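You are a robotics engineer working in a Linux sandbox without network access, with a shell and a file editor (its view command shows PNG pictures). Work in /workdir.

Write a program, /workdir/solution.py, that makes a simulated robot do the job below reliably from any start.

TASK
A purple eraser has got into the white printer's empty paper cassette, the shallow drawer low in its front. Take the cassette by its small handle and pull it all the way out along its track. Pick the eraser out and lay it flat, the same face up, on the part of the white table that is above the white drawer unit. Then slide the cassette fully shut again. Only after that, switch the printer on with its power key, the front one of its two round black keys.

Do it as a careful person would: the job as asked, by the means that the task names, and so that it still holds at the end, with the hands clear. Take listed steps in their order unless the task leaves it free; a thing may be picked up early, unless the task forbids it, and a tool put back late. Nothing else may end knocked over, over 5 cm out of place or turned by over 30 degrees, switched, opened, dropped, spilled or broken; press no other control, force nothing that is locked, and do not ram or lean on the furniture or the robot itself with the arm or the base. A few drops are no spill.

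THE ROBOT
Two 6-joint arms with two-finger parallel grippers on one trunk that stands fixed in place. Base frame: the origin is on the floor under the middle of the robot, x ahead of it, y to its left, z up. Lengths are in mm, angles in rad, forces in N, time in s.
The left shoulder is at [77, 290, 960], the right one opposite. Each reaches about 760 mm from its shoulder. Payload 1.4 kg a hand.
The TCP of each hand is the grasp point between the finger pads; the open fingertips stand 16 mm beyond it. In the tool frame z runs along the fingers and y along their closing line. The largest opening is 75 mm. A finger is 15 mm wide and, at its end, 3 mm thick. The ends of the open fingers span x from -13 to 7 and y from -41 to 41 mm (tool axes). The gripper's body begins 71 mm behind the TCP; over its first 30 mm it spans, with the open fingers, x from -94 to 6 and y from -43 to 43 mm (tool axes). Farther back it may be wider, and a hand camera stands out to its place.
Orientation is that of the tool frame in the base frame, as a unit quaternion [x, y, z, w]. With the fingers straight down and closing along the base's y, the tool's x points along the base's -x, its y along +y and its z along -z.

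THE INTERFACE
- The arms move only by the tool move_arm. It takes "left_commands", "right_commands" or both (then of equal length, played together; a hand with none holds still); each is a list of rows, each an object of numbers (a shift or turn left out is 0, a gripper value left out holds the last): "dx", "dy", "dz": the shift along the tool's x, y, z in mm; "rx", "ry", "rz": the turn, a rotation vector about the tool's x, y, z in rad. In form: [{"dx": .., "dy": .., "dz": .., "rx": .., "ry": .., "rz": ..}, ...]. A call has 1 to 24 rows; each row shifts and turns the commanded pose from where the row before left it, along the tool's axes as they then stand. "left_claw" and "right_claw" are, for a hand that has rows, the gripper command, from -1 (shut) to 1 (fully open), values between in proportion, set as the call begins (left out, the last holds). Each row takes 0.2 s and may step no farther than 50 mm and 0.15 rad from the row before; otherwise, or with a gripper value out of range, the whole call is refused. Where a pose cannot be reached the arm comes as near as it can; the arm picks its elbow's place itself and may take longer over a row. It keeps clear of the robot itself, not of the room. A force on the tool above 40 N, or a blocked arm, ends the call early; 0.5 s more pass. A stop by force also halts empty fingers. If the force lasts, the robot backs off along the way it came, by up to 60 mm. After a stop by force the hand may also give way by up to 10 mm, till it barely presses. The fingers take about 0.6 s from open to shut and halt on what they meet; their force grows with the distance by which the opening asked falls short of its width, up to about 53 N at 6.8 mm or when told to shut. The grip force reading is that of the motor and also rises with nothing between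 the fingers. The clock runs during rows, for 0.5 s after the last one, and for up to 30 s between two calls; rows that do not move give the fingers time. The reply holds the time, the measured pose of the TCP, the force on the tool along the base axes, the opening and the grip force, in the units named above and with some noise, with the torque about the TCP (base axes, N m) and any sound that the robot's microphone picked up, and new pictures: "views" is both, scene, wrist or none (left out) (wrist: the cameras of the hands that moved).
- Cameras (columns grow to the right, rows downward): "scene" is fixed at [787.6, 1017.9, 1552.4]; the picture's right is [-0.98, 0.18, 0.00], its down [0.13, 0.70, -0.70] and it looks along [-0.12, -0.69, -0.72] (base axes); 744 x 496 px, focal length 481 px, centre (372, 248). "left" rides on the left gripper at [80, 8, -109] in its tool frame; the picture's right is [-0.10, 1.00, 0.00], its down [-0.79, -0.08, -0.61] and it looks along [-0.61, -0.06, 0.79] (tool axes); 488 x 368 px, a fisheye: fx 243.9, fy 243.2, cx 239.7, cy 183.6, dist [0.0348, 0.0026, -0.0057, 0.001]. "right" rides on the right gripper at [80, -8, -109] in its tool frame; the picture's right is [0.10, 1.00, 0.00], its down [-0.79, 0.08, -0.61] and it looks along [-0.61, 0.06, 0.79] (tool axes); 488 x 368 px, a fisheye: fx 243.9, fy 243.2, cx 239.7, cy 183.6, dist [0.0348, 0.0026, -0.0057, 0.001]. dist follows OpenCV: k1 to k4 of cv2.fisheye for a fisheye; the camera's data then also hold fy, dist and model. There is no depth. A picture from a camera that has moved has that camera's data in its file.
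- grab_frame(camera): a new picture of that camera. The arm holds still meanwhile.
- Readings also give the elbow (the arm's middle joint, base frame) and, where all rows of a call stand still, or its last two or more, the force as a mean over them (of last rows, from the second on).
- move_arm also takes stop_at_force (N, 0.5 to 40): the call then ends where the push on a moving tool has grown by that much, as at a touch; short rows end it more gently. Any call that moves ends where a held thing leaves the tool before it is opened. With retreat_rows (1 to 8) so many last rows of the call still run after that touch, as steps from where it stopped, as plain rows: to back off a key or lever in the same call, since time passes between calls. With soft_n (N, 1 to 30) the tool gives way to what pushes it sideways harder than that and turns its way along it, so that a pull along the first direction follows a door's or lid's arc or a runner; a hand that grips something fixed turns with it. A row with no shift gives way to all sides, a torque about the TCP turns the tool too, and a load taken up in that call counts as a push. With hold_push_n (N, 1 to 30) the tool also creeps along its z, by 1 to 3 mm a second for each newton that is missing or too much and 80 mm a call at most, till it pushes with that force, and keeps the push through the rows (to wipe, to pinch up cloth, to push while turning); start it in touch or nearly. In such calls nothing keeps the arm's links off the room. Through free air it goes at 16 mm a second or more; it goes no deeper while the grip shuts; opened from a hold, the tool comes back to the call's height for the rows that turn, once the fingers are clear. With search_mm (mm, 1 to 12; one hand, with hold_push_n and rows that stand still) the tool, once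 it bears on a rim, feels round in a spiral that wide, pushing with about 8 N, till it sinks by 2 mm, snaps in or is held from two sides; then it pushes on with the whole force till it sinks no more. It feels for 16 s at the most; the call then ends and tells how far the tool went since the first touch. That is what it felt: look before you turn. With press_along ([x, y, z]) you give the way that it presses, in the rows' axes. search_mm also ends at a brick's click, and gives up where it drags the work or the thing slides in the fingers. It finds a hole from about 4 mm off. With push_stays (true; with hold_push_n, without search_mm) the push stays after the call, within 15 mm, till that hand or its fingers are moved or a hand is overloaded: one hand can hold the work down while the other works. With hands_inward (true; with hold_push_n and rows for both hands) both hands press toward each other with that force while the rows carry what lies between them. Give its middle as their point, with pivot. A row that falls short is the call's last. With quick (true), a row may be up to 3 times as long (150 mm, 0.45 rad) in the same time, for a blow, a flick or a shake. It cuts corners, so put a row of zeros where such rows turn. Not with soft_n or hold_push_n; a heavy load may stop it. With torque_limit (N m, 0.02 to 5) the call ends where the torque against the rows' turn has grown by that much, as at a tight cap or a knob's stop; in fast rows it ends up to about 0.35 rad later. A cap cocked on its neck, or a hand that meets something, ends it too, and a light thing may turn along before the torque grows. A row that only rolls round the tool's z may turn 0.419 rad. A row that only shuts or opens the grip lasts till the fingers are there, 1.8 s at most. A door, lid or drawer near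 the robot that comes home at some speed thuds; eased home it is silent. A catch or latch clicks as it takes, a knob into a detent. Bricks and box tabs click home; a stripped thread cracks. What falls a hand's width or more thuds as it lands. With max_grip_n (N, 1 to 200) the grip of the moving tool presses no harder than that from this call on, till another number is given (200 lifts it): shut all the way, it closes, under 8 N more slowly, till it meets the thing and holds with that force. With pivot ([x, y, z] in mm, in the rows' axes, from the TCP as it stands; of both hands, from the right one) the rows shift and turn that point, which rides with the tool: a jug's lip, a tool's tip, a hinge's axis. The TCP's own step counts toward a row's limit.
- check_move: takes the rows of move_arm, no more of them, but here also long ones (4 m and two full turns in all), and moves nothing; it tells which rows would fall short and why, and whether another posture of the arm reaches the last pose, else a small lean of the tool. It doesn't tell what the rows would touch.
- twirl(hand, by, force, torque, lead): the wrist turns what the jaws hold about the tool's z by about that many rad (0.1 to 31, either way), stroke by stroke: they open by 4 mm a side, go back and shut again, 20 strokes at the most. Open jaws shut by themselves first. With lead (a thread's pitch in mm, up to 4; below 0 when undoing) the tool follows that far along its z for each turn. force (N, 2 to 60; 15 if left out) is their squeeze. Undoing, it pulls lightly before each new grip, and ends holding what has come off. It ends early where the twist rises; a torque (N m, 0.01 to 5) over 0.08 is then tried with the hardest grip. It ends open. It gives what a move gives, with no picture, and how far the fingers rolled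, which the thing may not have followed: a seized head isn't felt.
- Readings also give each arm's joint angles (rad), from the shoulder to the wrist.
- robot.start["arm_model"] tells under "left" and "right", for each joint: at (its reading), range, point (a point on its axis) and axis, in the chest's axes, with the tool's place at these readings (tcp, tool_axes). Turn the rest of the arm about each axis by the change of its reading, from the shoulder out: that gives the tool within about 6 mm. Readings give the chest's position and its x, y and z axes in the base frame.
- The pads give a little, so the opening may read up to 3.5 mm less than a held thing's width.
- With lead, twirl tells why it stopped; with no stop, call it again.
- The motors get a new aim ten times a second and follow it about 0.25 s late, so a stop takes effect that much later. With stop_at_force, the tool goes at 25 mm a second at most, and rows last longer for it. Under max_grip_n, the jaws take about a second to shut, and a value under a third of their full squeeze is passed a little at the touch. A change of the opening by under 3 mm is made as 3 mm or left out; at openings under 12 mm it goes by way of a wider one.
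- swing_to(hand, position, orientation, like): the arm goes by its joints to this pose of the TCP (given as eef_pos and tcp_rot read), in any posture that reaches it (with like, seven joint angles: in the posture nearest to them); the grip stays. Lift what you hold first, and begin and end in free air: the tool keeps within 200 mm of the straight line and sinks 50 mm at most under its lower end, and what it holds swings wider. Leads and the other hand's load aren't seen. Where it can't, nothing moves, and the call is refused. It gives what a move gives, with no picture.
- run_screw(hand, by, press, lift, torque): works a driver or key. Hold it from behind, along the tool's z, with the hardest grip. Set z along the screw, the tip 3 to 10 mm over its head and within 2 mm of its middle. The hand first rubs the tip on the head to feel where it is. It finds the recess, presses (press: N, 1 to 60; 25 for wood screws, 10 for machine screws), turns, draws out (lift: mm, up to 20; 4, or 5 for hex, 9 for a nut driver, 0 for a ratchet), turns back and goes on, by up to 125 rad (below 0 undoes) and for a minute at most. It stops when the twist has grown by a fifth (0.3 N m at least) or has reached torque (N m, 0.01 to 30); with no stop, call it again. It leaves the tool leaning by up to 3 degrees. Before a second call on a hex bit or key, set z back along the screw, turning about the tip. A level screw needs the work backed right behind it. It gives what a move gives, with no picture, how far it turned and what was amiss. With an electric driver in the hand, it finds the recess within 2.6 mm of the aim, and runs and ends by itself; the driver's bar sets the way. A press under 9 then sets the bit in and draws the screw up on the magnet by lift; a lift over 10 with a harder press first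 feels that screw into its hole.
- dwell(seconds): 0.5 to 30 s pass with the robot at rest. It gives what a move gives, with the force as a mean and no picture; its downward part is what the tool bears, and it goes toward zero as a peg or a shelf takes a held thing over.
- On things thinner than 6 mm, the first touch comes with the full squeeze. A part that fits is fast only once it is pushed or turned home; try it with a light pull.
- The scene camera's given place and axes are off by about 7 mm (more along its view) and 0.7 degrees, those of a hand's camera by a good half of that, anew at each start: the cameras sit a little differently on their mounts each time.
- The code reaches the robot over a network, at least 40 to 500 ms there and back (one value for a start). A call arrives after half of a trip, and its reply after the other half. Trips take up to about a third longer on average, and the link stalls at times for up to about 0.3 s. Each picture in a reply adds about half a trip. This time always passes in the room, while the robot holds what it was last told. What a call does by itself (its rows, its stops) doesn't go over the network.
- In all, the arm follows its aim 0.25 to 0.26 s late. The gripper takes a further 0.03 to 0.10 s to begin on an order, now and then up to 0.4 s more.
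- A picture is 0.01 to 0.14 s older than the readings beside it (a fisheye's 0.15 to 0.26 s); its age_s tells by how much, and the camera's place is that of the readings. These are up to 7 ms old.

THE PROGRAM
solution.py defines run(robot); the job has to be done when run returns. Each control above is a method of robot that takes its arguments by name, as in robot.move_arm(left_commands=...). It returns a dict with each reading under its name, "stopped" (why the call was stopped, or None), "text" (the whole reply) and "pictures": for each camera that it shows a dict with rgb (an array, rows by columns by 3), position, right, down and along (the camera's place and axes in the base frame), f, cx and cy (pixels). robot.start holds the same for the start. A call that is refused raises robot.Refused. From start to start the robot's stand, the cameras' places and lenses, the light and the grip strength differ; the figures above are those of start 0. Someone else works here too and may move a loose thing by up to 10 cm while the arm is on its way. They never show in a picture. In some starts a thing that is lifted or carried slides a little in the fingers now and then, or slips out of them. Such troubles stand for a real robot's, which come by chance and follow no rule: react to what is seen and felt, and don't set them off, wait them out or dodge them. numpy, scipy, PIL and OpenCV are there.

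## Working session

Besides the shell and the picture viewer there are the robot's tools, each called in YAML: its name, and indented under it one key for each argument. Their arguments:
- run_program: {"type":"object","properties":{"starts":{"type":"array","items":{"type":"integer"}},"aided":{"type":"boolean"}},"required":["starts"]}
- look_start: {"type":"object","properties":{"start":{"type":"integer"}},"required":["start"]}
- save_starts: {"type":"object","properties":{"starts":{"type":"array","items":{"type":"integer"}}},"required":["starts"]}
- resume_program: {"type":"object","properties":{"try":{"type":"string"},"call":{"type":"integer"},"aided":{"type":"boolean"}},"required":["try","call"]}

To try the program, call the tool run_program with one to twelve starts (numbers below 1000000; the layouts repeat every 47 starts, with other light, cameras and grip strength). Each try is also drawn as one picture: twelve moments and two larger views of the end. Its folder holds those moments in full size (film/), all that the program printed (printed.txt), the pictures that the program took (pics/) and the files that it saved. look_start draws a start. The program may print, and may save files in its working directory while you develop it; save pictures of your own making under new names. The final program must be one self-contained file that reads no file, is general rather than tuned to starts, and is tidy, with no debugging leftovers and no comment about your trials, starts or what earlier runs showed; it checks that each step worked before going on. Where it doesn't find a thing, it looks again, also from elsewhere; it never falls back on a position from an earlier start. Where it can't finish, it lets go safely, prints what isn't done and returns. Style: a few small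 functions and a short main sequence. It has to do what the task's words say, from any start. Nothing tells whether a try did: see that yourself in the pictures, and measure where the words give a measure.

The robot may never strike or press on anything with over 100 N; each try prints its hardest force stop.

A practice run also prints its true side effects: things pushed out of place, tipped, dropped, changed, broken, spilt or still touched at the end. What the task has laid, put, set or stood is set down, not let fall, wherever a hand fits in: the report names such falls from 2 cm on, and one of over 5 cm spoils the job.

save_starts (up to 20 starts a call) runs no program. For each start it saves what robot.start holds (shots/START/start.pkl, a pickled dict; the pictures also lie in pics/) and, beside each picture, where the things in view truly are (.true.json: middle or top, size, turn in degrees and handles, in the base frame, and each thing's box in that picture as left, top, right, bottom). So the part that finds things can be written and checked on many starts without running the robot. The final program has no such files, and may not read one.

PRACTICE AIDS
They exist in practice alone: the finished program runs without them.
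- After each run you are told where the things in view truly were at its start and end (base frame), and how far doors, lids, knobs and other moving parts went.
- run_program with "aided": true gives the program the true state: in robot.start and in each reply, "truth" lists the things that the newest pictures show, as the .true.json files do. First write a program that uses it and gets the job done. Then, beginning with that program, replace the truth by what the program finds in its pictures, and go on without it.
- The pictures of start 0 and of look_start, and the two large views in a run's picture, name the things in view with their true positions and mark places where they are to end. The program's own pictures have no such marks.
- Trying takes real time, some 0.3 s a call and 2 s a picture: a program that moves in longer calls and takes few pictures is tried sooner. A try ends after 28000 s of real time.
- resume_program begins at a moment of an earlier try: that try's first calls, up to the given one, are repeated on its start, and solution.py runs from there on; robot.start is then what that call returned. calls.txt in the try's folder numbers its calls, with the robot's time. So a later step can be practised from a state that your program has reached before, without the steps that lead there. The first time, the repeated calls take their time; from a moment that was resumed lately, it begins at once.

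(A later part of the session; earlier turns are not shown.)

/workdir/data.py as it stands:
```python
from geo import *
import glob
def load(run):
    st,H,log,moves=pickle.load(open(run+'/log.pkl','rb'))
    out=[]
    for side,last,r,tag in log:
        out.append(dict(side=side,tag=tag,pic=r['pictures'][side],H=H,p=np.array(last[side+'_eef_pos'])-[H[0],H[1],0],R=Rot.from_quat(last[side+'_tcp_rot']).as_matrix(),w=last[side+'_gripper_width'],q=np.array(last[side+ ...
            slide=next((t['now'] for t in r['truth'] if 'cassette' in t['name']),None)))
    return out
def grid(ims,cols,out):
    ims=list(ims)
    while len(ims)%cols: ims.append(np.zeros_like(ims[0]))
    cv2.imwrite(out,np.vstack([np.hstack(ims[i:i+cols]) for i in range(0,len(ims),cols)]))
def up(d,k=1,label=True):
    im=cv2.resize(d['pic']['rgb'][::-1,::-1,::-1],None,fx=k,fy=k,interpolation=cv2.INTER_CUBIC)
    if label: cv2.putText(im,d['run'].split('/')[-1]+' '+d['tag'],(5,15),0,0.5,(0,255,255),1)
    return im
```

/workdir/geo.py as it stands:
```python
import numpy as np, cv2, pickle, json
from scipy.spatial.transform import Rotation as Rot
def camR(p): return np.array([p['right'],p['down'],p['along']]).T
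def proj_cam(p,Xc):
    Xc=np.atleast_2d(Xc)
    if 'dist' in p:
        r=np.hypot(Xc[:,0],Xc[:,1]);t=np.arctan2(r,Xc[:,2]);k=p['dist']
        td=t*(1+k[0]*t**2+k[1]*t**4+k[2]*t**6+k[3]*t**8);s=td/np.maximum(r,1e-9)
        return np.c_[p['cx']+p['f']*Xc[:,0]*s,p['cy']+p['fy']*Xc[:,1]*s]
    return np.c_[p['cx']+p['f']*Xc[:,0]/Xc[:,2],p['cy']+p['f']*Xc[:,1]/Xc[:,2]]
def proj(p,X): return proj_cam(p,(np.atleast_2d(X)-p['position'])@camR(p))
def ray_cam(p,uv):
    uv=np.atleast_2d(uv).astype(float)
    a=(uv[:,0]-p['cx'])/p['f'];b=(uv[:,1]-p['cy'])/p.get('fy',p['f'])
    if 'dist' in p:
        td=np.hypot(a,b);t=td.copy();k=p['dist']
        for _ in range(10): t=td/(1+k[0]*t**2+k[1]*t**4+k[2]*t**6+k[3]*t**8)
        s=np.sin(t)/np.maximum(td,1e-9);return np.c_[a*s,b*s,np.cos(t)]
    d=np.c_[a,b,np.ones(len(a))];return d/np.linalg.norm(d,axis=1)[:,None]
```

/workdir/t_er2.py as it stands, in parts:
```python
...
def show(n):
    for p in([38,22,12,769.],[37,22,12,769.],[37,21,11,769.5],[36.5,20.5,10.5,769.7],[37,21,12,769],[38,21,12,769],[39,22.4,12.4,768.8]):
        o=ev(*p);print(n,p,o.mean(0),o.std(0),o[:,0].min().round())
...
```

run_program:
  starts: [8123,19457,66310,98702,154889,237066,345121,480734,592018,671345,788452,961279]

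```text
start 8123: the program ran to its end; ended at 206 s after 139 calls; force stops 0; side effects: none; picture: runs/026_start8123/film.png
truly, at the start (base frame, mm): printer paper cassette middle [700.0, -133.0, 770.0], slid to 0.0 (shut 0.0, open 125.0); white table top [700.0, 380.0, 757.0], turned -90.0 degrees; printer power key middle [674.0, -25.0, 817.0], slid to -0.0 (shut 0.0, open 2.0); hole punch lever middle [660.0, 162.0, 815.0], turned to -0.0 degrees (shut 0.0, open 16.0); roll end cap middle [532.0, -552.0, 908.0], turned -90.0 degrees; hole punch middle [670.0, 160.0, 776.0], turned -100.0 degrees; printer lid middle [734.0, -270.0, 842.0], turned to -0.0 degrees (shut 0.0, open 85.0); printer print key middle [714.0, -25.0, 831.0], slid to -0.0 (shut 0.0, open 2.0)
truly, at the end (base frame, mm): printer paper cassette middle [699.0, -133.0, 770.0], slid to 0.1 (shut 0.0, open 125.0); eraser middle [628.0, 411.0, 763.0], turned 0.0 degrees; white table top [700.0, 380.0, 757.0], turned -90.0 degrees; printer power key middle [674.0, -25.0, 817.0], slid to -0.0 (shut 0.0, open 2.0); roll end cap middle [532.0, -552.0, 908.0], turned -90.0 degrees; roll end cap middle [534.0, -604.0, 909.0], turned -90.0 degrees; hole punch lever middle [660.0, 162.0, 815.0], turned to -0.0 degrees (shut 0.0, open 16.0); printer lid middle [733.0, -270.0, 842.0], turned to -0.0 degrees (shut 0.0, open 85.0); hole punch middle [670.0, 160.0, 776.0], turned -100.0 degrees; roll end cap middle [531.0, -686.0, 917.0], turned -90.0 degrees; glitter gold vinyl roll middle [696.0, -552.0, 908.0], turned -90.0 degrees
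truly, parts that move: printer paper cassette slides from 0 (shut) to 125 (open) mm: 0 at the start, 0 to 125 on the way, 0.1 at the end; printer power key slides from 0 (shut) to 2 (open) mm: -0 at the start, -0 to 0.9 on the way, -0 at the end; hole punch lever turns from 0 (shut) to 16 (open) degrees: -0 at the start, -0 to -0 on the way, -0 at the end; printer lid turns from 0 (shut) to 85 (open) degrees: -0 at the start, -0 to -0 on the way, -0 at the end; printer print key slides from 0 (shut) to 2 (open) mm: -0 at the start, -0 to -0 on the way, -0 at the end; stapler arm turns from 0 (shut) to 9 (open) degrees: -0 at the start, -0 to -0 on the way, -0 at the end; top white drawer unit drawer slides from 0 (shut) to 265 (open) mm: 0 at the start, 0 to 0 on the way, 0 at the end; swatch book cover turns from 0 (shut) to 180 (open) degrees: -0 at the start, -0 to -0 on the way, -0 at the end

start 19457: the program ran to its end; ended at 327 s after 227 calls; force stops 0; side effects: none; picture: runs/026_start19457/film.png
truly, at the start (base frame, mm): printer paper cassette middle [700.0, -133.0, 770.0], slid to 0.0 (shut 0.0, open 125.0); white table top [700.0, 380.0, 757.0], turned -90.0 degrees; printer power key middle [674.0, -25.0, 817.0], slid to -0.0 (shut 0.0, open 2.0)
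truly, at the end (base frame, mm): printer paper cassette middle [700.0, -133.0, 770.0], slid to 0.2 (shut 0.0, open 125.0); eraser middle [629.0, 412.0, 763.0], turned 0.0 degrees; white table top [700.0, 380.0, 757.0], turned -90.0 degrees; printer power key middle [674.0, -25.0, 817.0], slid to -0.0 (shut 0.0, open 2.0); roll end cap middle [532.0, -552.0, 908.0], turned -90.0 degrees; roll end cap middle [534.0, -604.0, 909.0], turned -90.0 degrees; hole punch lever middle [660.0, 162.0, 815.0], turned to -0.0 degrees (shut 0.0, open 16.0); hole punch middle [670.0, 160.0, 776.0], turned -100.0 degrees; printer lid middle [734.0, -270.0, 842.0], turned to -0.0 degrees (shut 0.0, open 85.0); roll end cap middle [531.0, -686.0, 917.0], turned -90.0 degrees
truly, parts that move: printer paper cassette slides from 0 (shut) to 125 (open) mm: 0 at the start, 0 to 125 on the way, 0.2 at the end; printer power key slides from 0 (shut) to 2 (open) mm: -0 at the start, -0 to 0.8 on the way, -0 at the end; hole punch lever turns from 0 (shut) to 16 (open) degrees: -0 at the start, -0 to -0 on the way, -0 at the end; printer print key slides from 0 (shut) to 2 (open) mm: -0 at the start, -0 to -0 on the way, -0 at the end; stapler arm turns from 0 (shut) to 9 (open) degrees: -0 at the start, -0 to -0 on the way, -0 at the end; printer lid turns from 0 (shut) to 85 (open) degrees: -0 at the start, -0 to -0 on the way, -0 at the end; top white drawer unit drawer slides from 0 (shut) to 265 (open) mm: 0 at the start, 0 to 0 on the way, 0 at the end; swatch book cover turns from 0 (shut) to 180 (open) degrees: -0 at the start, -0 to -0 on the way, -0 at the end

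start 66310: the program ran to its end; ended at 190 s after 139 calls; force stops 0; side effects: none; picture: runs/026_start66310/film.png
truly, at the start (base frame, mm): printer paper cassette middle [700.0, -133.0, 770.0], slid to 0.0 (shut 0.0, open 125.0); white table top [700.0, 380.0, 757.0], turned -90.0 degrees; printer power key middle [674.0, -25.0, 817.0], slid to -0.0 (shut 0.0, open 2.0); roll end cap middle [532.0, -552.0, 908.0], turned -90.0 degrees; roll end cap middle [534.0, -604.0, 909.0], turned -90.0 degrees; roll end cap middle [531.0, -686.0, 917.0], turned -90.0 degrees; roll end cap middle [529.0, -691.0, 857.0], turned -90.0 degrees; hole punch lever middle [660.0, 162.0, 815.0], turned to -0.0 degrees (shut 0.0, open 16.0); roll end cap middle [532.0, -740.0, 973.0], turned -90.0 degrees; roll end cap middle [536.0, -746.0, 911.0], turned -90.0 degrees; roll end cap middle [542.0, -744.0, 1027.0], turned -90.0 degrees; hole punch middle [670.0, 160.0, 776.0], turned -100.0 degrees; printer print key middle [714.0, -25.0, 831.0], slid to -0.0 (shut 0.0, open 2.0)
truly, at the end (base frame, mm): printer paper cassette middle [699.0, -133.0, 770.0], slid to 0.1 (shut 0.0, open 125.0); eraser middle [630.0, 403.0, 763.0], turned 0.0 degrees; white table top [700.0, 380.0, 757.0], turned -90.0 degrees; printer power key middle [674.0, -25.0, 817.0], slid to -0.0 (shut 0.0, open 2.0); roll end cap middle [532.0, -552.0, 908.0], turned -90.0 degrees; roll end cap middle [534.0, -604.0, 909.0], turned -90.0 degrees; hole punch lever middle [660.0, 162.0, 815.0], turned to -0.0 degrees (shut 0.0, open 16.0); hole punch middle [670.0, 160.0, 776.0], turned -100.0 degrees; printer lid middle [733.0, -270.0, 842.0], turned to -0.0 degrees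 (shut 0.0, open 85.0); roll end cap middle [531.0, -686.0, 917.0], turned -90.0 degrees; glitter gold vinyl roll middle [696.0, -552.0, 908.0], turned -90.0 degrees
truly, parts that move: printer paper cassette slides from 0 (shut) to 125 (open) mm: 0 at the start, 0 to 125 on the way, 0.1 at the end; printer power key slides from 0 (shut) to 2 (open) mm: -0 at the start, -0 to 0.6 on the way, -0 at the end; hole punch lever turns from 0 (shut) to 16 (open) degrees: -0 at the start, -0 to -0 on the way, -0 at the end; printer print key slides from 0 (shut) to 2 (open) mm: -0 at the start, -0 to -0 on the way, -0 at the end; stapler arm turns from 0 (shut) to 9 (open) degrees: -0 at the start, -0 to -0 on the way, -0 at the end; printer lid turns from 0 (shut) to 85 (open) degrees: -0 at the start, -0 to -0 on the way, -0 at the end; top white drawer unit drawer slides from 0 (shut) to 265 (open) mm: 0 at the start, 0 to 0 on the way, 0 at the end; swatch book cover turns from 0 (shut) to 180 (open) degrees: -0 at the start, -0 to -0 on the way, -0 at the end

start 98702: the program ran to its end; ended at 258 s after 193 calls; force stops 0; side effects: none; picture: runs/026_start98702/film.png
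truly, at the start (base frame, mm): printer paper cassette middle [650.0, -133.0, 770.0], slid to 0.0 (shut 0.0, open 125.0); white table top [650.0, 380.0, 757.0], turned -90.0 degrees; printer power key middle [624.0, -25.0, 817.0], slid to -0.0 (shut 0.0, open 2.0); hole punch lever middle [610.0, 162.0, 815.0], turned to -0.0 degrees (shut 0.0, open 16.0); roll end cap middle [482.0, -552.0, 908.0], turned -90.0 degrees; hole punch middle [620.0, 160.0, 776.0], turned -100.0 degrees; printer lid middle [684.0, -270.0, 842.0], turned to -0.0 degrees (shut 0.0, open 85.0); printer print key middle [664.0, -25.0, 831.0], slid to -0.0 (shut 0.0, open 2.0); roll end cap middle [484.0, -604.0, 909.0], turned -90.0 degrees; transfer printer middle [695.0, -244.0, 813.0], turned -90.0 degrees
truly, at the end (base frame, mm): printer paper cassette middle [650.0, -133.0, 770.0], slid to 0.1 (shut 0.0, open 125.0); eraser middle [572.0, 409.0, 763.0], turned -90.0 degrees; white table top [650.0, 380.0, 757.0], turned -90.0 degrees; printer power key middle [624.0, -25.0, 817.0], slid to -0.0 (shut 0.0, open 2.0); roll end cap middle [482.0, -552.0, 908.0], turned -90.0 degrees; hole punch lever middle [610.0, 162.0, 815.0], turned to -0.0 degrees (shut 0.0, open 16.0); roll end cap middle [484.0, -604.0, 909.0], turned -90.0 degrees; printer lid middle [684.0, -270.0, 842.0], turned to -0.0 degrees (shut 0.0, open 85.0); hole punch middle [620.0, 160.0, 776.0], turned -100.0 degrees; glitter gold vinyl roll middle [646.0, -552.0, 908.0], turned -90.0 degrees; stapler arm middle [700.0, 348.0, 798.0], turned to -0.0 degrees (shut 0.0, open 9.0); pale vinyl roll middle [663.0, -551.0, 965.0], turned -90.0 degrees; roll end cap middle [481.0, -686.0, 917.0], turned -90.0 degrees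; transfer printer middle [695.0, -244.0, 813.0], turned -90.0 degrees; stapler middle [700.0, 350.0, 773.0], turned -82.0 degrees; pearl vinyl roll middle [668.0, -552.0, 1018.0], turned -90.0 degrees
truly, parts that move: printer paper cassette slides from 0 (shut) to 125 (open) mm: 0 at the start, 0 to 125 on the way, 0.1 at the end; printer power key slides from 0 (shut) to 2 (open) mm: -0 at the start, -0 to 0.9 on the way, -0 at the end; hole punch lever turns from 0 (shut) to 16 (open) degrees: -0 at the start, -0 to -0 on the way, -0 at the end; printer lid turns from 0 (shut) to 85 (open) degrees: -0 at the start, -0 to -0 on the way, -0 at the end; printer print key slides from 0 (shut) to 2 (open) mm: -0 at the start, -0 to -0 on the way, -0 at the end; stapler arm turns from 0 (shut) to 9 (open) degrees: -0 at the start, -0 to -0 on the way, -0 at the end; top white drawer unit drawer slides from 0 (shut) to 265 (open) mm: 0 at the start, 0 to 0 on the way, 0 at the end; swatch book cover turns from 0 (shut) to 180 (open) degrees: -0 at the start, -0 to -0 on the way, -0 at the end

start 154889: the program ran to its end; ended at 234 s after 144 calls; force stops 0; side effects: none; picture: runs/026_start154889/film.png
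truly, at the start (base frame, mm): printer paper cassette middle [700.0, -133.0, 770.0], slid to 0.0 (shut 0.0, open 125.0); white table top [700.0, 380.0, 757.0], turned -90.0 degrees; printer power key middle [674.0, -25.0, 817.0], slid to -0.0 (shut 0.0, open 2.0); hole punch lever middle [660.0, 162.0, 815.0], turned to -0.0 degrees (shut 0.0, open 16.0); hole punch middle [670.0, 160.0, 776.0], turned -100.0 degrees; printer print key middle [714.0, -25.0, 831.0], slid to -0.0 (shut 0.0, open 2.0)
truly, at the end (base frame, mm): printer paper cassette middle [699.0, -133.0, 770.0], slid to 0.1 (shut 0.0, open 125.0); eraser middle [628.0, 404.0, 763.0], turned 0.0 degrees; white table top [700.0, 380.0, 757.0], turned -90.0 degrees; printer power key middle [674.0, -25.0, 817.0], slid to -0.0 (shut 0.0, open 2.0); roll end cap middle [532.0, -552.0, 908.0], turned -90.0 degrees; roll end cap middle [534.0, -604.0, 909.0], turned -90.0 degrees; hole punch lever middle [660.0, 162.0, 815.0], turned to -0.0 degrees (shut 0.0, open 16.0); printer lid middle [733.0, -270.0, 842.0], turned to -0.0 degrees (shut 0.0, open 85.0); hole punch middle [670.0, 160.0, 776.0], turned -100.0 degrees; roll end cap middle [531.0, -686.0, 917.0], turned -90.0 degrees; glitter gold vinyl roll middle [696.0, -552.0, 908.0], turned -90.0 degrees
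truly, parts that move: printer paper cassette slides from 0 (shut) to 125 (open) mm: 0 at the start, 0 to 125 on the way, 0.1 at the end; printer power key slides from 0 (shut) to 2 (open) mm: -0 at the start, -0 to 0.6 on the way, -0 at the end; hole punch lever turns from 0 (shut) to 16 (open) degrees: -0 at the start, -0 to -0 on the way, -0 at the end; printer print key slides from 0 (shut) to 2 (open) mm: -0 at the start, -0 to -0 on the way, -0 at the end; stapler arm turns from 0 (shut) to 9 (open) degrees: -0 at the start, -0 to -0 on the way, -0 at the end; printer lid turns from 0 (shut) to 85 (open) degrees: -0 at the start, -0 to -0 on the way, -0 at the end; top white drawer unit drawer slides from 0 (shut) to 265 (open) mm: 0 at the start, 0 to 0 on the way, 0 at the end; swatch book cover turns from 0 (shut) to 180 (open) degrees: -0 at the start, -0 to -0 on the way, -0 at the end

start 237066: the program ran to its end; ended at 430 s after 261 calls; force stops 0; side effects: none; picture: runs/026_start237066/film.png
truly, at the start (base frame, mm): printer paper cassette middle [700.0, -133.0, 770.0], slid to 0.0 (shut 0.0, open 125.0); white table top [700.0, 380.0, 757.0], turned -90.0 degrees; printer power key middle [674.0, -25.0, 817.0], slid to -0.0 (shut 0.0, open 2.0); roll end cap middle [532.0, -552.0, 908.0], turned -90.0 degrees; printer lid middle [734.0, -270.0, 842.0], turned to -0.0 degrees (shut 0.0, open 85.0); hole punch lever middle [660.0, 162.0, 815.0], turned to -0.0 degrees (shut 0.0, open 16.0); printer print key middle [714.0, -25.0, 831.0], slid to -0.0 (shut 0.0, open 2.0)
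truly, at the end (base frame, mm): printer paper cassette middle [700.0, -133.0, 770.0], slid to 0.1 (shut 0.0, open 125.0); eraser middle [627.0, 400.0, 763.0], turned 1.0 degrees; white table top [700.0, 380.0, 757.0], turned -90.0 degrees; printer power key middle [674.0, -25.0, 817.0], slid to -0.0 (shut 0.0, open 2.0); roll end cap middle [532.0, -552.0, 908.0], turned -90.0 degrees; roll end cap middle [534.0, -604.0, 909.0], turned -90.0 degrees; hole punch lever middle [660.0, 162.0, 815.0], turned to -0.0 degrees (shut 0.0, open 16.0); hole punch middle [670.0, 160.0, 776.0], turned -100.0 degrees; printer lid middle [733.0, -270.0, 842.0], turned to -0.0 degrees (shut 0.0, open 85.0); roll end cap middle [531.0, -686.0, 917.0], turned -90.0 degrees; glitter gold vinyl roll middle [696.0, -552.0, 908.0], turned -90.0 degrees
truly, parts that move: printer paper cassette slides from 0 (shut) to 125 (open) mm: 0 at the start, 0 to 125 on the way, 0.1 at the end; printer power key slides from 0 (shut) to 2 (open) mm: -0 at the start, -0 to 0.5 on the way, -0 at the end; printer lid turns from 0 (shut) to 85 (open) degrees: -0 at the start, -0 to -0 on the way, -0 at the end; hole punch lever turns from 0 (shut) to 16 (open) degrees: -0 at the start, -0 to -0 on the way, -0 at the end; printer print key slides from 0 (shut) to 2 (open) mm: -0 at the start, -0 to -0 on the way, -0 at the end; stapler arm turns from 0 (shut) to 9 (open) degrees: -0 at the start, -0 to -0 on the way, -0 at the end; top white drawer unit drawer slides from 0 (shut) to 265 (open) mm: 0 at the start, 0 to 0 on the way, 0 at the end; swatch book cover turns from 0 (shut) to 180 (open) degrees: -0 at the start, -0 to -0 on the way, -0 at the end

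start 345121: the program ran to its end; ended at 250 s after 205 calls; force stops 0; side effects: none; picture: runs/026_start345121/film.png
truly, at the start (base frame, mm): printer paper cassette middle [750.0, -83.0, 770.0], slid to 0.0 (shut 0.0, open 125.0); white table top [750.0, 430.0, 757.0], turned -90.0 degrees; printer power key middle [724.0, 25.0, 817.0], slid to -0.0 (shut 0.0, open 2.0); roll end cap middle [582.0, -502.0, 908.0], turned -90.0 degrees; roll end cap middle [584.0, -554.0, 909.0], turned -90.0 degrees; roll end cap middle [581.0, -636.0, 917.0], turned -90.0 degrees; roll end cap middle [582.0, -690.0, 973.0], turned -90.0 degrees; roll end cap middle [579.0, -641.0, 857.0], turned -90.0 degrees; roll end cap middle [592.0, -694.0, 1027.0], turned -90.0 degrees; roll end cap middle [586.0, -696.0, 911.0], turned -90.0 degrees
truly, at the end (base frame, mm): printer paper cassette middle [750.0, -83.0, 770.0], slid to 0.1 (shut 0.0, open 125.0); eraser middle [671.0, 479.0, 763.0], turned 1.0 degrees; white table top [750.0, 430.0, 757.0], turned -90.0 degrees; printer power key middle [724.0, 25.0, 817.0], slid to -0.0 (shut 0.0, open 2.0); roll end cap middle [582.0, -502.0, 908.0], turned -90.0 degrees; roll end cap middle [584.0, -554.0, 909.0], turned -90.0 degrees; hole punch lever middle [710.0, 212.0, 815.0], turned to -0.0 degrees (shut 0.0, open 16.0); roll end cap middle [581.0, -636.0, 917.0], turned -90.0 degrees; roll end cap middle [579.0, -641.0, 857.0], turned -90.0 degrees
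truly, parts that move: printer paper cassette slides from 0 (shut) to 125 (open) mm: 0 at the start, 0 to 125 on the way, 0.1 at the end; printer power key slides from 0 (shut) to 2 (open) mm: -0 at the start, -0 to 0.6 on the way, -0 at the end; hole punch lever turns from 0 (shut) to 16 (open) degrees: -0 at the start, -0 to -0 on the way, -0 at the end; printer print key slides from 0 (shut) to 2 (open) mm: -0 at the start, -0 to -0 on the way, -0 at the end; printer lid turns from 0 (shut) to 85 (open) degrees: -0 at the start, -0 to -0 on the way, -0 at the end; stapler arm turns from 0 (shut) to 9 (open) degrees: -0 at the start, -0 to -0 on the way, -0 at the end; top white drawer unit drawer slides from 0 (shut) to 265 (open) mm: 0 at the start, 0 to 0 on the way, 0 at the end; swatch book cover turns from 0 (shut) to 180 (open) degrees: -0 at the start, -0 to -0 on the way, -0 at the end

start 480734: the program ran to its end; ended at 302 s after 180 calls; force stops 0; side effects: none; picture: runs/026_start480734/film.png
truly, at the start (base frame, mm): printer paper cassette middle [750.0, -133.0, 770.0], slid to 0.0 (shut 0.0, open 125.0); white table top [750.0, 380.0, 757.0], turned -90.0 degrees; printer power key middle [724.0, -25.0, 817.0], slid to -0.0 (shut 0.0, open 2.0); hole punch lever middle [710.0, 162.0, 815.0], turned to -0.0 degrees (shut 0.0, open 16.0)
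truly, at the end (base frame, mm): printer paper cassette middle [749.0, -133.0, 770.0], slid to 0.2 (shut 0.0, open 125.0); eraser middle [674.0, 410.0, 763.0], turned 1.0 degrees; white table top [750.0, 380.0, 757.0], turned -90.0 degrees; printer power key middle [723.0, -26.0, 817.0], slid to -0.0 (shut 0.0, open 2.0); roll end cap middle [582.0, -552.0, 908.0], turned -90.0 degrees; roll end cap middle [584.0, -604.0, 909.0], turned -90.0 degrees; hole punch lever middle [710.0, 162.0, 815.0], turned to -0.0 degrees (shut 0.0, open 16.0)
truly, parts that move: printer paper cassette slides from 0 (shut) to 125 (open) mm: 0 at the start, 0 to 125 on the way, 0.2 at the end; printer power key slides from 0 (shut) to 2 (open) mm: -0 at the start, -0 to 0.9 on the way, -0 at the end; hole punch lever turns from 0 (shut) to 16 (open) degrees: -0 at the start, -0 to -0 on the way, -0 at the end; printer print key slides from 0 (shut) to 2 (open) mm: -0 at the start, -0 to -0 on the way, -0 at the end; stapler arm turns from 0 (shut) to 9 (open) degrees: -0 at the start, -0 to -0 on the way, -0 at the end; printer lid turns from 0 (shut) to 85 (open) degrees: -0 at the start, -0 to -0 on the way, -0 at the end; top white drawer unit drawer slides from 0 (shut) to 265 (open) mm: 0 at the start, 0 to 0 on the way, 0 at the end; swatch book cover turns from 0 (shut) to 180 (open) degrees: -0 at the start, -0 to -0 on the way, -0 at the end

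start 592018: the program ran to its end; ended at 209 s after 127 calls; force stops 0; side effects: none; picture: runs/026_start592018/film.png
truly, at the start (base frame, mm): printer paper cassette middle [700.0, -83.0, 770.0], slid to 0.0 (shut 0.0, open 125.0); white table top [700.0, 430.0, 757.0], turned -90.0 degrees; printer power key middle [674.0, 25.0, 817.0], slid to -0.0 (shut 0.0, open 2.0); hole punch lever middle [660.0, 212.0, 815.0], turned to -0.0 degrees (shut 0.0, open 16.0); roll end cap middle [532.0, -502.0, 908.0], turned -90.0 degrees; hole punch middle [670.0, 210.0, 776.0], turned -100.0 degrees
truly, at the end (base frame, mm): printer paper cassette middle [699.0, -83.0, 770.0], slid to 0.2 (shut 0.0, open 125.0); eraser middle [628.0, 459.0, 763.0], turned -88.0 degrees; white table top [700.0, 430.0, 757.0], turned -90.0 degrees; printer power key middle [673.0, 24.0, 817.0], slid to -0.0 (shut 0.0, open 2.0); roll end cap middle [532.0, -502.0, 908.0], turned -90.0 degrees; roll end cap middle [534.0, -554.0, 909.0], turned -90.0 degrees; hole punch lever middle [660.0, 212.0, 815.0], turned to -0.0 degrees (shut 0.0, open 16.0); roll end cap middle [531.0, -636.0, 917.0], turned -90.0 degrees; hole punch middle [670.0, 210.0, 776.0], turned -100.0 degrees; roll end cap middle [529.0, -641.0, 857.0], turned -90.0 degrees; glitter gold vinyl roll middle [696.0, -502.0, 908.0], turned -90.0 degrees; printer lid middle [733.0, -220.0, 842.0], turned to -0.0 degrees (shut 0.0, open 85.0); pale vinyl roll middle [713.0, -501.0, 965.0], turned -90.0 degrees; pearl vinyl roll middle [718.0, -502.0, 1018.0], turned -90.0 degrees; roll end cap middle [532.0, -690.0, 973.0], turned -90.0 degrees; matt red vinyl roll middle [708.0, -505.0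, 851.0], turned -90.0 degrees
truly, parts that move: printer paper cassette slides from 0 (shut) to 125 (open) mm: 0 at the start, 0 to 125 on the way, 0.2 at the end; printer power key slides from 0 (shut) to 2 (open) mm: -0 at the start, -0 to 0.5 on the way, -0 at the end; hole punch lever turns from 0 (shut) to 16 (open) degrees: -0 at the start, -0 to -0 on the way, -0 at the end; printer print key slides from 0 (shut) to 2 (open) mm: -0 at the start, -0 to -0 on the way, -0 at the end; stapler arm turns from 0 (shut) to 9 (open) degrees: -0 at the start, -0 to -0 on the way, -0 at the end; printer lid turns from 0 (shut) to 85 (open) degrees: -0 at the start, -0 to -0 on the way, -0 at the end; top white drawer unit drawer slides from 0 (shut) to 265 (open) mm: 0 at the start, 0 to 0 on the way, 0 at the end; swatch book cover turns from 0 (shut) to 180 (open) degrees: -0 at the start, -0 to -0 on the way, -0 at the end

start 671345: the program ran to its end; ended at 239 s after 139 calls; force stops 0; side effects: none; picture: runs/026_start671345/film.png
truly, at the start (base frame, mm): printer paper cassette middle [700.0, -133.0, 770.0], slid to 0.0 (shut 0.0, open 125.0); white table top [700.0, 380.0, 757.0], turned -90.0 degrees; printer power key middle [674.0, -25.0, 817.0], slid to -0.0 (shut 0.0, open 2.0); hole punch lever middle [660.0, 162.0, 815.0], turned to -0.0 degrees (shut 0.0, open 16.0); roll end cap middle [532.0, -552.0, 908.0], turned -90.0 degrees; hole punch middle [670.0, 160.0, 776.0], turned -100.0 degrees; printer lid middle [734.0, -270.0, 842.0], turned to -0.0 degrees (shut 0.0, open 85.0); roll end cap middle [534.0, -604.0, 909.0], turned -90.0 degrees
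truly, at the end (base frame, mm): printer paper cassette middle [699.0, -133.0, 770.0], slid to 0.1 (shut 0.0, open 125.0); eraser middle [627.0, 404.0, 763.0], turned -1.0 degrees; white table top [700.0, 380.0, 757.0], turned -90.0 degrees; printer power key middle [673.0, -26.0, 817.0], slid to -0.0 (shut 0.0, open 2.0); roll end cap middle [532.0, -552.0, 908.0], turned -90.0 degrees; roll end cap middle [534.0, -604.0, 909.0], turned -90.0 degrees; hole punch lever middle [660.0, 162.0, 815.0], turned to -0.0 degrees (shut 0.0, open 16.0); hole punch middle [670.0, 160.0, 776.0], turned -100.0 degrees; printer lid middle [733.0, -270.0, 842.0], turned to -0.0 degrees (shut 0.0, open 85.0); roll end cap middle [531.0, -686.0, 917.0], turned -90.0 degrees
truly, parts that move: printer paper cassette slides from 0 (shut) to 125 (open) mm: 0 at the start, 0 to 125 on the way, 0.1 at the end; printer power key slides from 0 (shut) to 2 (open) mm: -0 at the start, -0 to 0.7 on the way, -0 at the end; hole punch lever turns from 0 (shut) to 16 (open) degrees: -0 at the start, -0 to -0 on the way, -0 at the end; printer lid turns from 0 (shut) to 85 (open) degrees: -0 at the start, -0 to -0 on the way, -0 at the end; printer print key slides from 0 (shut) to 2 (open) mm: -0 at the start, -0 to -0 on the way, -0 at the end; stapler arm turns from 0 (shut) to 9 (open) degrees: -0 at the start, -0 to -0 on the way, -0 at the end; top white drawer unit drawer slides from 0 (shut) to 265 (open) mm: 0 at the start, 0 to 0 on the way, 0 at the end; swatch book cover turns from 0 (shut) to 180 (open) degrees: -0 at the start, -0 to -0 on the way, -0 at the end

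start 788452: the program ran to its end; ended at 217 s after 141 calls; force stops 0; side effects: none; picture: runs/026_start788452/film.png
truly, at the start (base frame, mm): printer paper cassette middle [650.0, -133.0, 770.0], slid to 0.0 (shut 0.0, open 125.0); white table top [650.0, 380.0, 757.0], turned -90.0 degrees; printer power key middle [624.0, -25.0, 817.0], slid to -0.0 (shut 0.0, open 2.0); printer lid middle [684.0, -270.0, 842.0], turned to -0.0 degrees (shut 0.0, open 85.0); roll end cap middle [482.0, -552.0, 908.0], turned -90.0 degrees; printer print key middle [664.0, -25.0, 831.0], slid to -0.0 (shut 0.0, open 2.0); hole punch lever middle [610.0, 162.0, 815.0], turned to -0.0 degrees (shut 0.0, open 16.0); transfer printer middle [695.0, -244.0, 813.0], turned -90.0 degrees; roll end cap middle [484.0, -604.0, 909.0], turned -90.0 degrees; hole punch middle [620.0, 160.0, 776.0], turned -100.0 degrees
truly, at the end (base frame, mm): printer paper cassette middle [650.0, -133.0, 770.0], slid to 0.1 (shut 0.0, open 125.0); eraser middle [574.0, 395.0, 763.0], turned -88.0 degrees; white table top [650.0, 380.0, 757.0], turned -90.0 degrees; printer power key middle [624.0, -25.0, 817.0], slid to -0.0 (shut 0.0, open 2.0); roll end cap middle [482.0, -552.0, 908.0], turned -90.0 degrees; hole punch lever middle [610.0, 162.0, 815.0], turned to -0.0 degrees (shut 0.0, open 16.0); roll end cap middle [484.0, -604.0, 909.0], turned -90.0 degrees; printer lid middle [684.0, -270.0, 842.0], turned to -0.0 degrees (shut 0.0, open 85.0); hole punch middle [620.0, 160.0, 776.0], turned -100.0 degrees; glitter gold vinyl roll middle [646.0, -552.0, 908.0], turned -90.0 degrees; stapler arm middle [700.0, 348.0, 798.0], turned to -0.0 degrees (shut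 0.0, open 9.0); pale vinyl roll middle [663.0, -551.0, 965.0], turned -90.0 degrees; roll end cap middle [481.0, -686.0, 917.0], turned -90.0 degrees; pearl vinyl roll middle [668.0, -552.0, 1018.0], turned -90.0 degrees; transfer printer middle [695.0, -244.0, 813.0], turned -90.0 degrees; stapler middle [700.0, 350.0, 773.0], turned -82.0 degrees
truly, parts that move: printer paper cassette slides from 0 (shut) to 125 (open) mm: 0 at the start, 0 to 125 on the way, 0.1 at the end; printer power key slides from 0 (shut) to 2 (open) mm: -0 at the start, -0 to 0.7 on the way, -0 at the end; printer lid turns from 0 (shut) to 85 (open) degrees: -0 at the start, -0 to -0 on the way, -0 at the end; printer print key slides from 0 (shut) to 2 (open) mm: -0 at the start, -0 to -0 on the way, -0 at the end; hole punch lever turns from 0 (shut) to 16 (open) degrees: -0 at the start, -0 to -0 on the way, -0 at the end; stapler arm turns from 0 (shut) to 9 (open) degrees: -0 at the start, -0 to -0 on the way, -0 at the end; top white drawer unit drawer slides from 0 (shut) to 265 (open) mm: 0 at the start, 0 to 0 on the way, 0 at the end; swatch book cover turns from 0 (shut) to 180 (open) degrees: -0 at the start, -0 to -0 on the way, -0 at the end

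start 961279: the program ran to its end; ended at 245 s after 143 calls; force stops 0; side effects: none; picture: runs/026_start961279/film.png
truly, at the start (base frame, mm): printer paper cassette middle [650.0, -133.0, 770.0], slid to 0.0 (shut 0.0, open 125.0); white table top [650.0, 380.0, 757.0], turned -90.0 degrees; printer power key middle [624.0, -25.0, 817.0], slid to -0.0 (shut 0.0, open 2.0); hole punch lever middle [610.0, 162.0, 815.0], turned to -0.0 degrees (shut 0.0, open 16.0); hole punch middle [620.0, 160.0, 776.0], turned -100.0 degrees; printer print key middle [664.0, -25.0, 831.0], slid to -0.0 (shut 0.0, open 2.0); roll end cap middle [482.0, -552.0, 908.0], turned -90.0 degrees; printer lid middle [684.0, -270.0, 842.0], turned to -0.0 degrees (shut 0.0, open 85.0)
truly, at the end (base frame, mm): printer paper cassette middle [650.0, -133.0, 770.0], slid to 0.1 (shut 0.0, open 125.0); eraser middle [575.0, 398.0, 763.0], turned -89.0 degrees; white table top [650.0, 380.0, 757.0], turned -90.0 degrees; printer power key middle [624.0, -25.0, 817.0], slid to -0.0 (shut 0.0, open 2.0); roll end cap middle [482.0, -552.0, 908.0], turned -90.0 degrees; hole punch lever middle [610.0, 162.0, 815.0], turned to -0.0 degrees (shut 0.0, open 16.0); roll end cap middle [484.0, -604.0, 909.0], turned -90.0 degrees; printer lid middle [684.0, -270.0, 842.0], turned to -0.0 degrees (shut 0.0, open 85.0); hole punch middle [620.0, 160.0, 776.0], turned -100.0 degrees; stapler arm middle [700.0, 348.0, 798.0], turned to -0.0 degrees (shut 0.0, open 9.0); glitter gold vinyl roll middle [646.0, -552.0, 908.0], turned -90.0 degrees; pale vinyl roll middle [663.0, -551.0, 965.0], turned -90.0 degrees; roll end cap middle [481.0, -686.0, 917.0], turned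 -90.0 degrees; stapler middle [700.0, 350.0, 773.0], turned -82.0 degrees; transfer printer middle [695.0, -244.0, 813.0], turned -90.0 degrees; pearl vinyl roll middle [668.0, -552.0, 1018.0], turned -90.0 degrees
truly, parts that move: printer paper cassette slides from 0 (shut) to 125 (open) mm: 0 at the start, 0 to 125 on the way, 0.1 at the end; printer power key slides from 0 (shut) to 2 (open) mm: -0 at the start, -0 to 0.9 on the way, -0 at the end; hole punch lever turns from 0 (shut) to 16 (open) degrees: -0 at the start, -0 to -0 on the way, -0 at the end; printer print key slides from 0 (shut) to 2 (open) mm: -0 at the start, -0 to -0 on the way, -0 at the end; printer lid turns from 0 (shut) to 85 (open) degrees: -0 at the start, -0 to -0 on the way, -0 at the end; stapler arm turns from 0 (shut) to 9 (open) degrees: -0 at the start, -0 to -0 on the way, -0 at the end; top white drawer unit drawer slides from 0 (shut) to 265 (open) mm: 0 at the start, 0 to 0 on the way, 0 at the end; swatch book cover turns from 0 (shut) to 180 (open) degrees: -0 at the start, -0 to -0 on the way, -0 at the end
```

```bash
cd /workdir && cp solution.py solution_v26.py && cat > chk3.py <<'E'
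import sys, glob, cv2, numpy as np
run=sys.argv[1]
dirs=sorted(glob.glob(f'runs/{run}_start*'))
def purple(im):
    c=np.log(cv2.GaussianBlur(im.astype(np.float32),(0,0),0.9)+12); b,g,r=c.transpose(2,0,1)
    m=((r+b)/2-g>0.17)&(r-g>0.05)&(b-g>0.03)
    n,_,st,ce=cv2.connectedComponentsWithStats(np.uint8(m))
    return [(ce[i],st[i]) for i in range(1,n) if 60<st[i,4]<900]
def crop(im,c,w,h,s):
    p=cv2.copyMakeBorder(im,h,h,w,w,cv2.BORDER_CONSTANT)
    x,y=int(c[0])+w,int(c[1])+h
    o=p[y-h//2:y+h//2,x-w//2:x+w//2]
    o=np.uint8(np.clip(o*(235/np.percentile(o,98)),0,255))
    return cv2.resize(o,None,fx=s,fy=s,interpolation=cv2.INTER_CUBIC)
tiles=[]
for d in dirs:
    fs=sorted(glob.glob(d+'/pics/*_left.png')+glob.glob(d+'/pics/*_right.png'))
    last=cv2.imread(fs[-1])[::-1,::-1].copy()
    er=None
    for f in [f for f in fs if 'left' in f][::-1]:
        im=cv2.imread(f)[::-1,::-1].copy()
        sp=[(c,s) for c,s in purple(im) if c[1]>265 and 172<c[0]<260]
        if sp: er=crop(im,max(sp,key=lambda t:t[1][4])[0],72,72,2.5); break
    if er is None: er=np.zeros((180,180,3),np.uint8)
    t=np.hstack([crop(last,(235 if 'left' in fs[-1] else 272,270),120,72,2.5),er])
    cv2.putText(t,d.split('start')[-1],(305,18),0,0.6,(0,0,255),2)
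    tiles.append(cv2.copyMakeBorder(t,3,3,3,3,cv2.BORDER_CONSTANT))
while len(tiles)%3: tiles.append(0*tiles[0])
cv2.imwrite(f'pics/chk_zoom_{run}.png',np.vstack([np.hstack(tiles[i:i+3]) for i in range(0,len(tiles),3)]))
E
python chk3.py 026; for s in 237066 19457 98702; do echo $s; ls runs/026_start$s/pics | grep png | sed 's/\.png//; s/_left/L/; s/_right/R/' | tr '\n' ' '; echo; done; cat runs/026_start*/printed.txt | wc -c
```

```text
237066
000L 000R 000_scene 002L 006R 009R 013L 015L 018L 020L 026R 028R 048R 053L 058R 065L 071R 101L 106R 169L 174R 176R 193R 198L 201L 250L 255R 257R 271R 275R 277R 301R 
19457
000L 000R 000_scene 002L 006R 009R 013L 015L 018L 020L 026R 028R 049R 054L 059R 134L 139R 141R 159R 164L 167L 214L 218R 221R 235R 240L 242L 264L 
98702
000L 000R 000_scene 002L 006R 009R 013L 015L 018L 020L 025R 027R 046R 053L 058R 113L 117L 160L 165R 167R 182R 187R 190R 192R 194R 220R 222R 225R 
0
```

View /workdir/pics/chk_zoom_026.png

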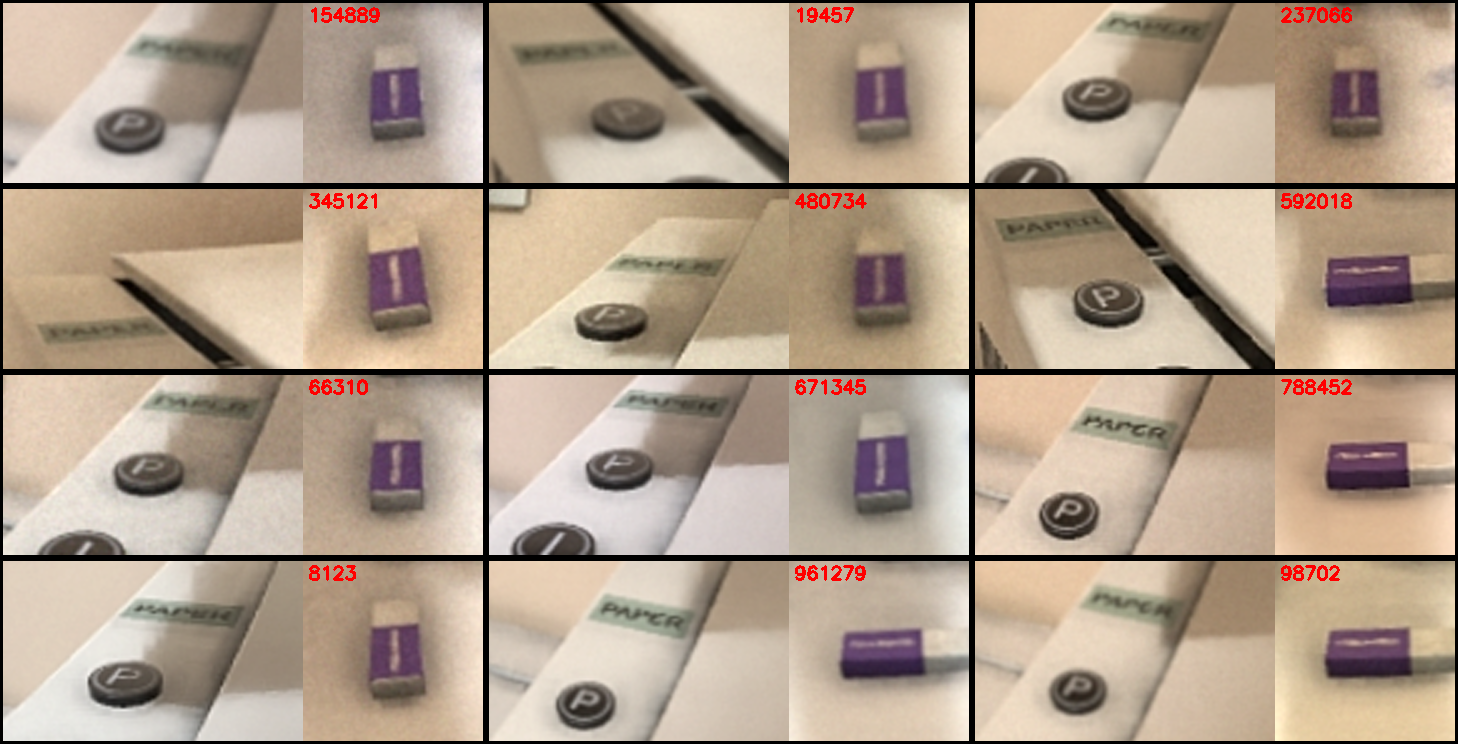

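```bash
cd /workdir && python - <<'E'
import cv2,numpy as np
from data import grid
L=[('237066',n) for n in '053_left 058_right 065_left 071_right 101_left 106_right 169_left 198_left'.split()]+[('19457',n) for n in '054_left 059_right 134_left 164_left'.split()]+[('98702',n) for n in '053_left 058_right 113_left 117_left'.split()]
ims=[]
for s,n in L:
    im=cv2.imread(f'runs/026_start{s}/pics/{n}.png')[::-1,::-1][130:,70:420].copy()
    cv2.putText(im,s+' '+n,(5,15),0,0.5,(0,0,255),2); ims.append(im)
grid(ims,4,'pics/show.png')
E
```

```text
(no output)
```

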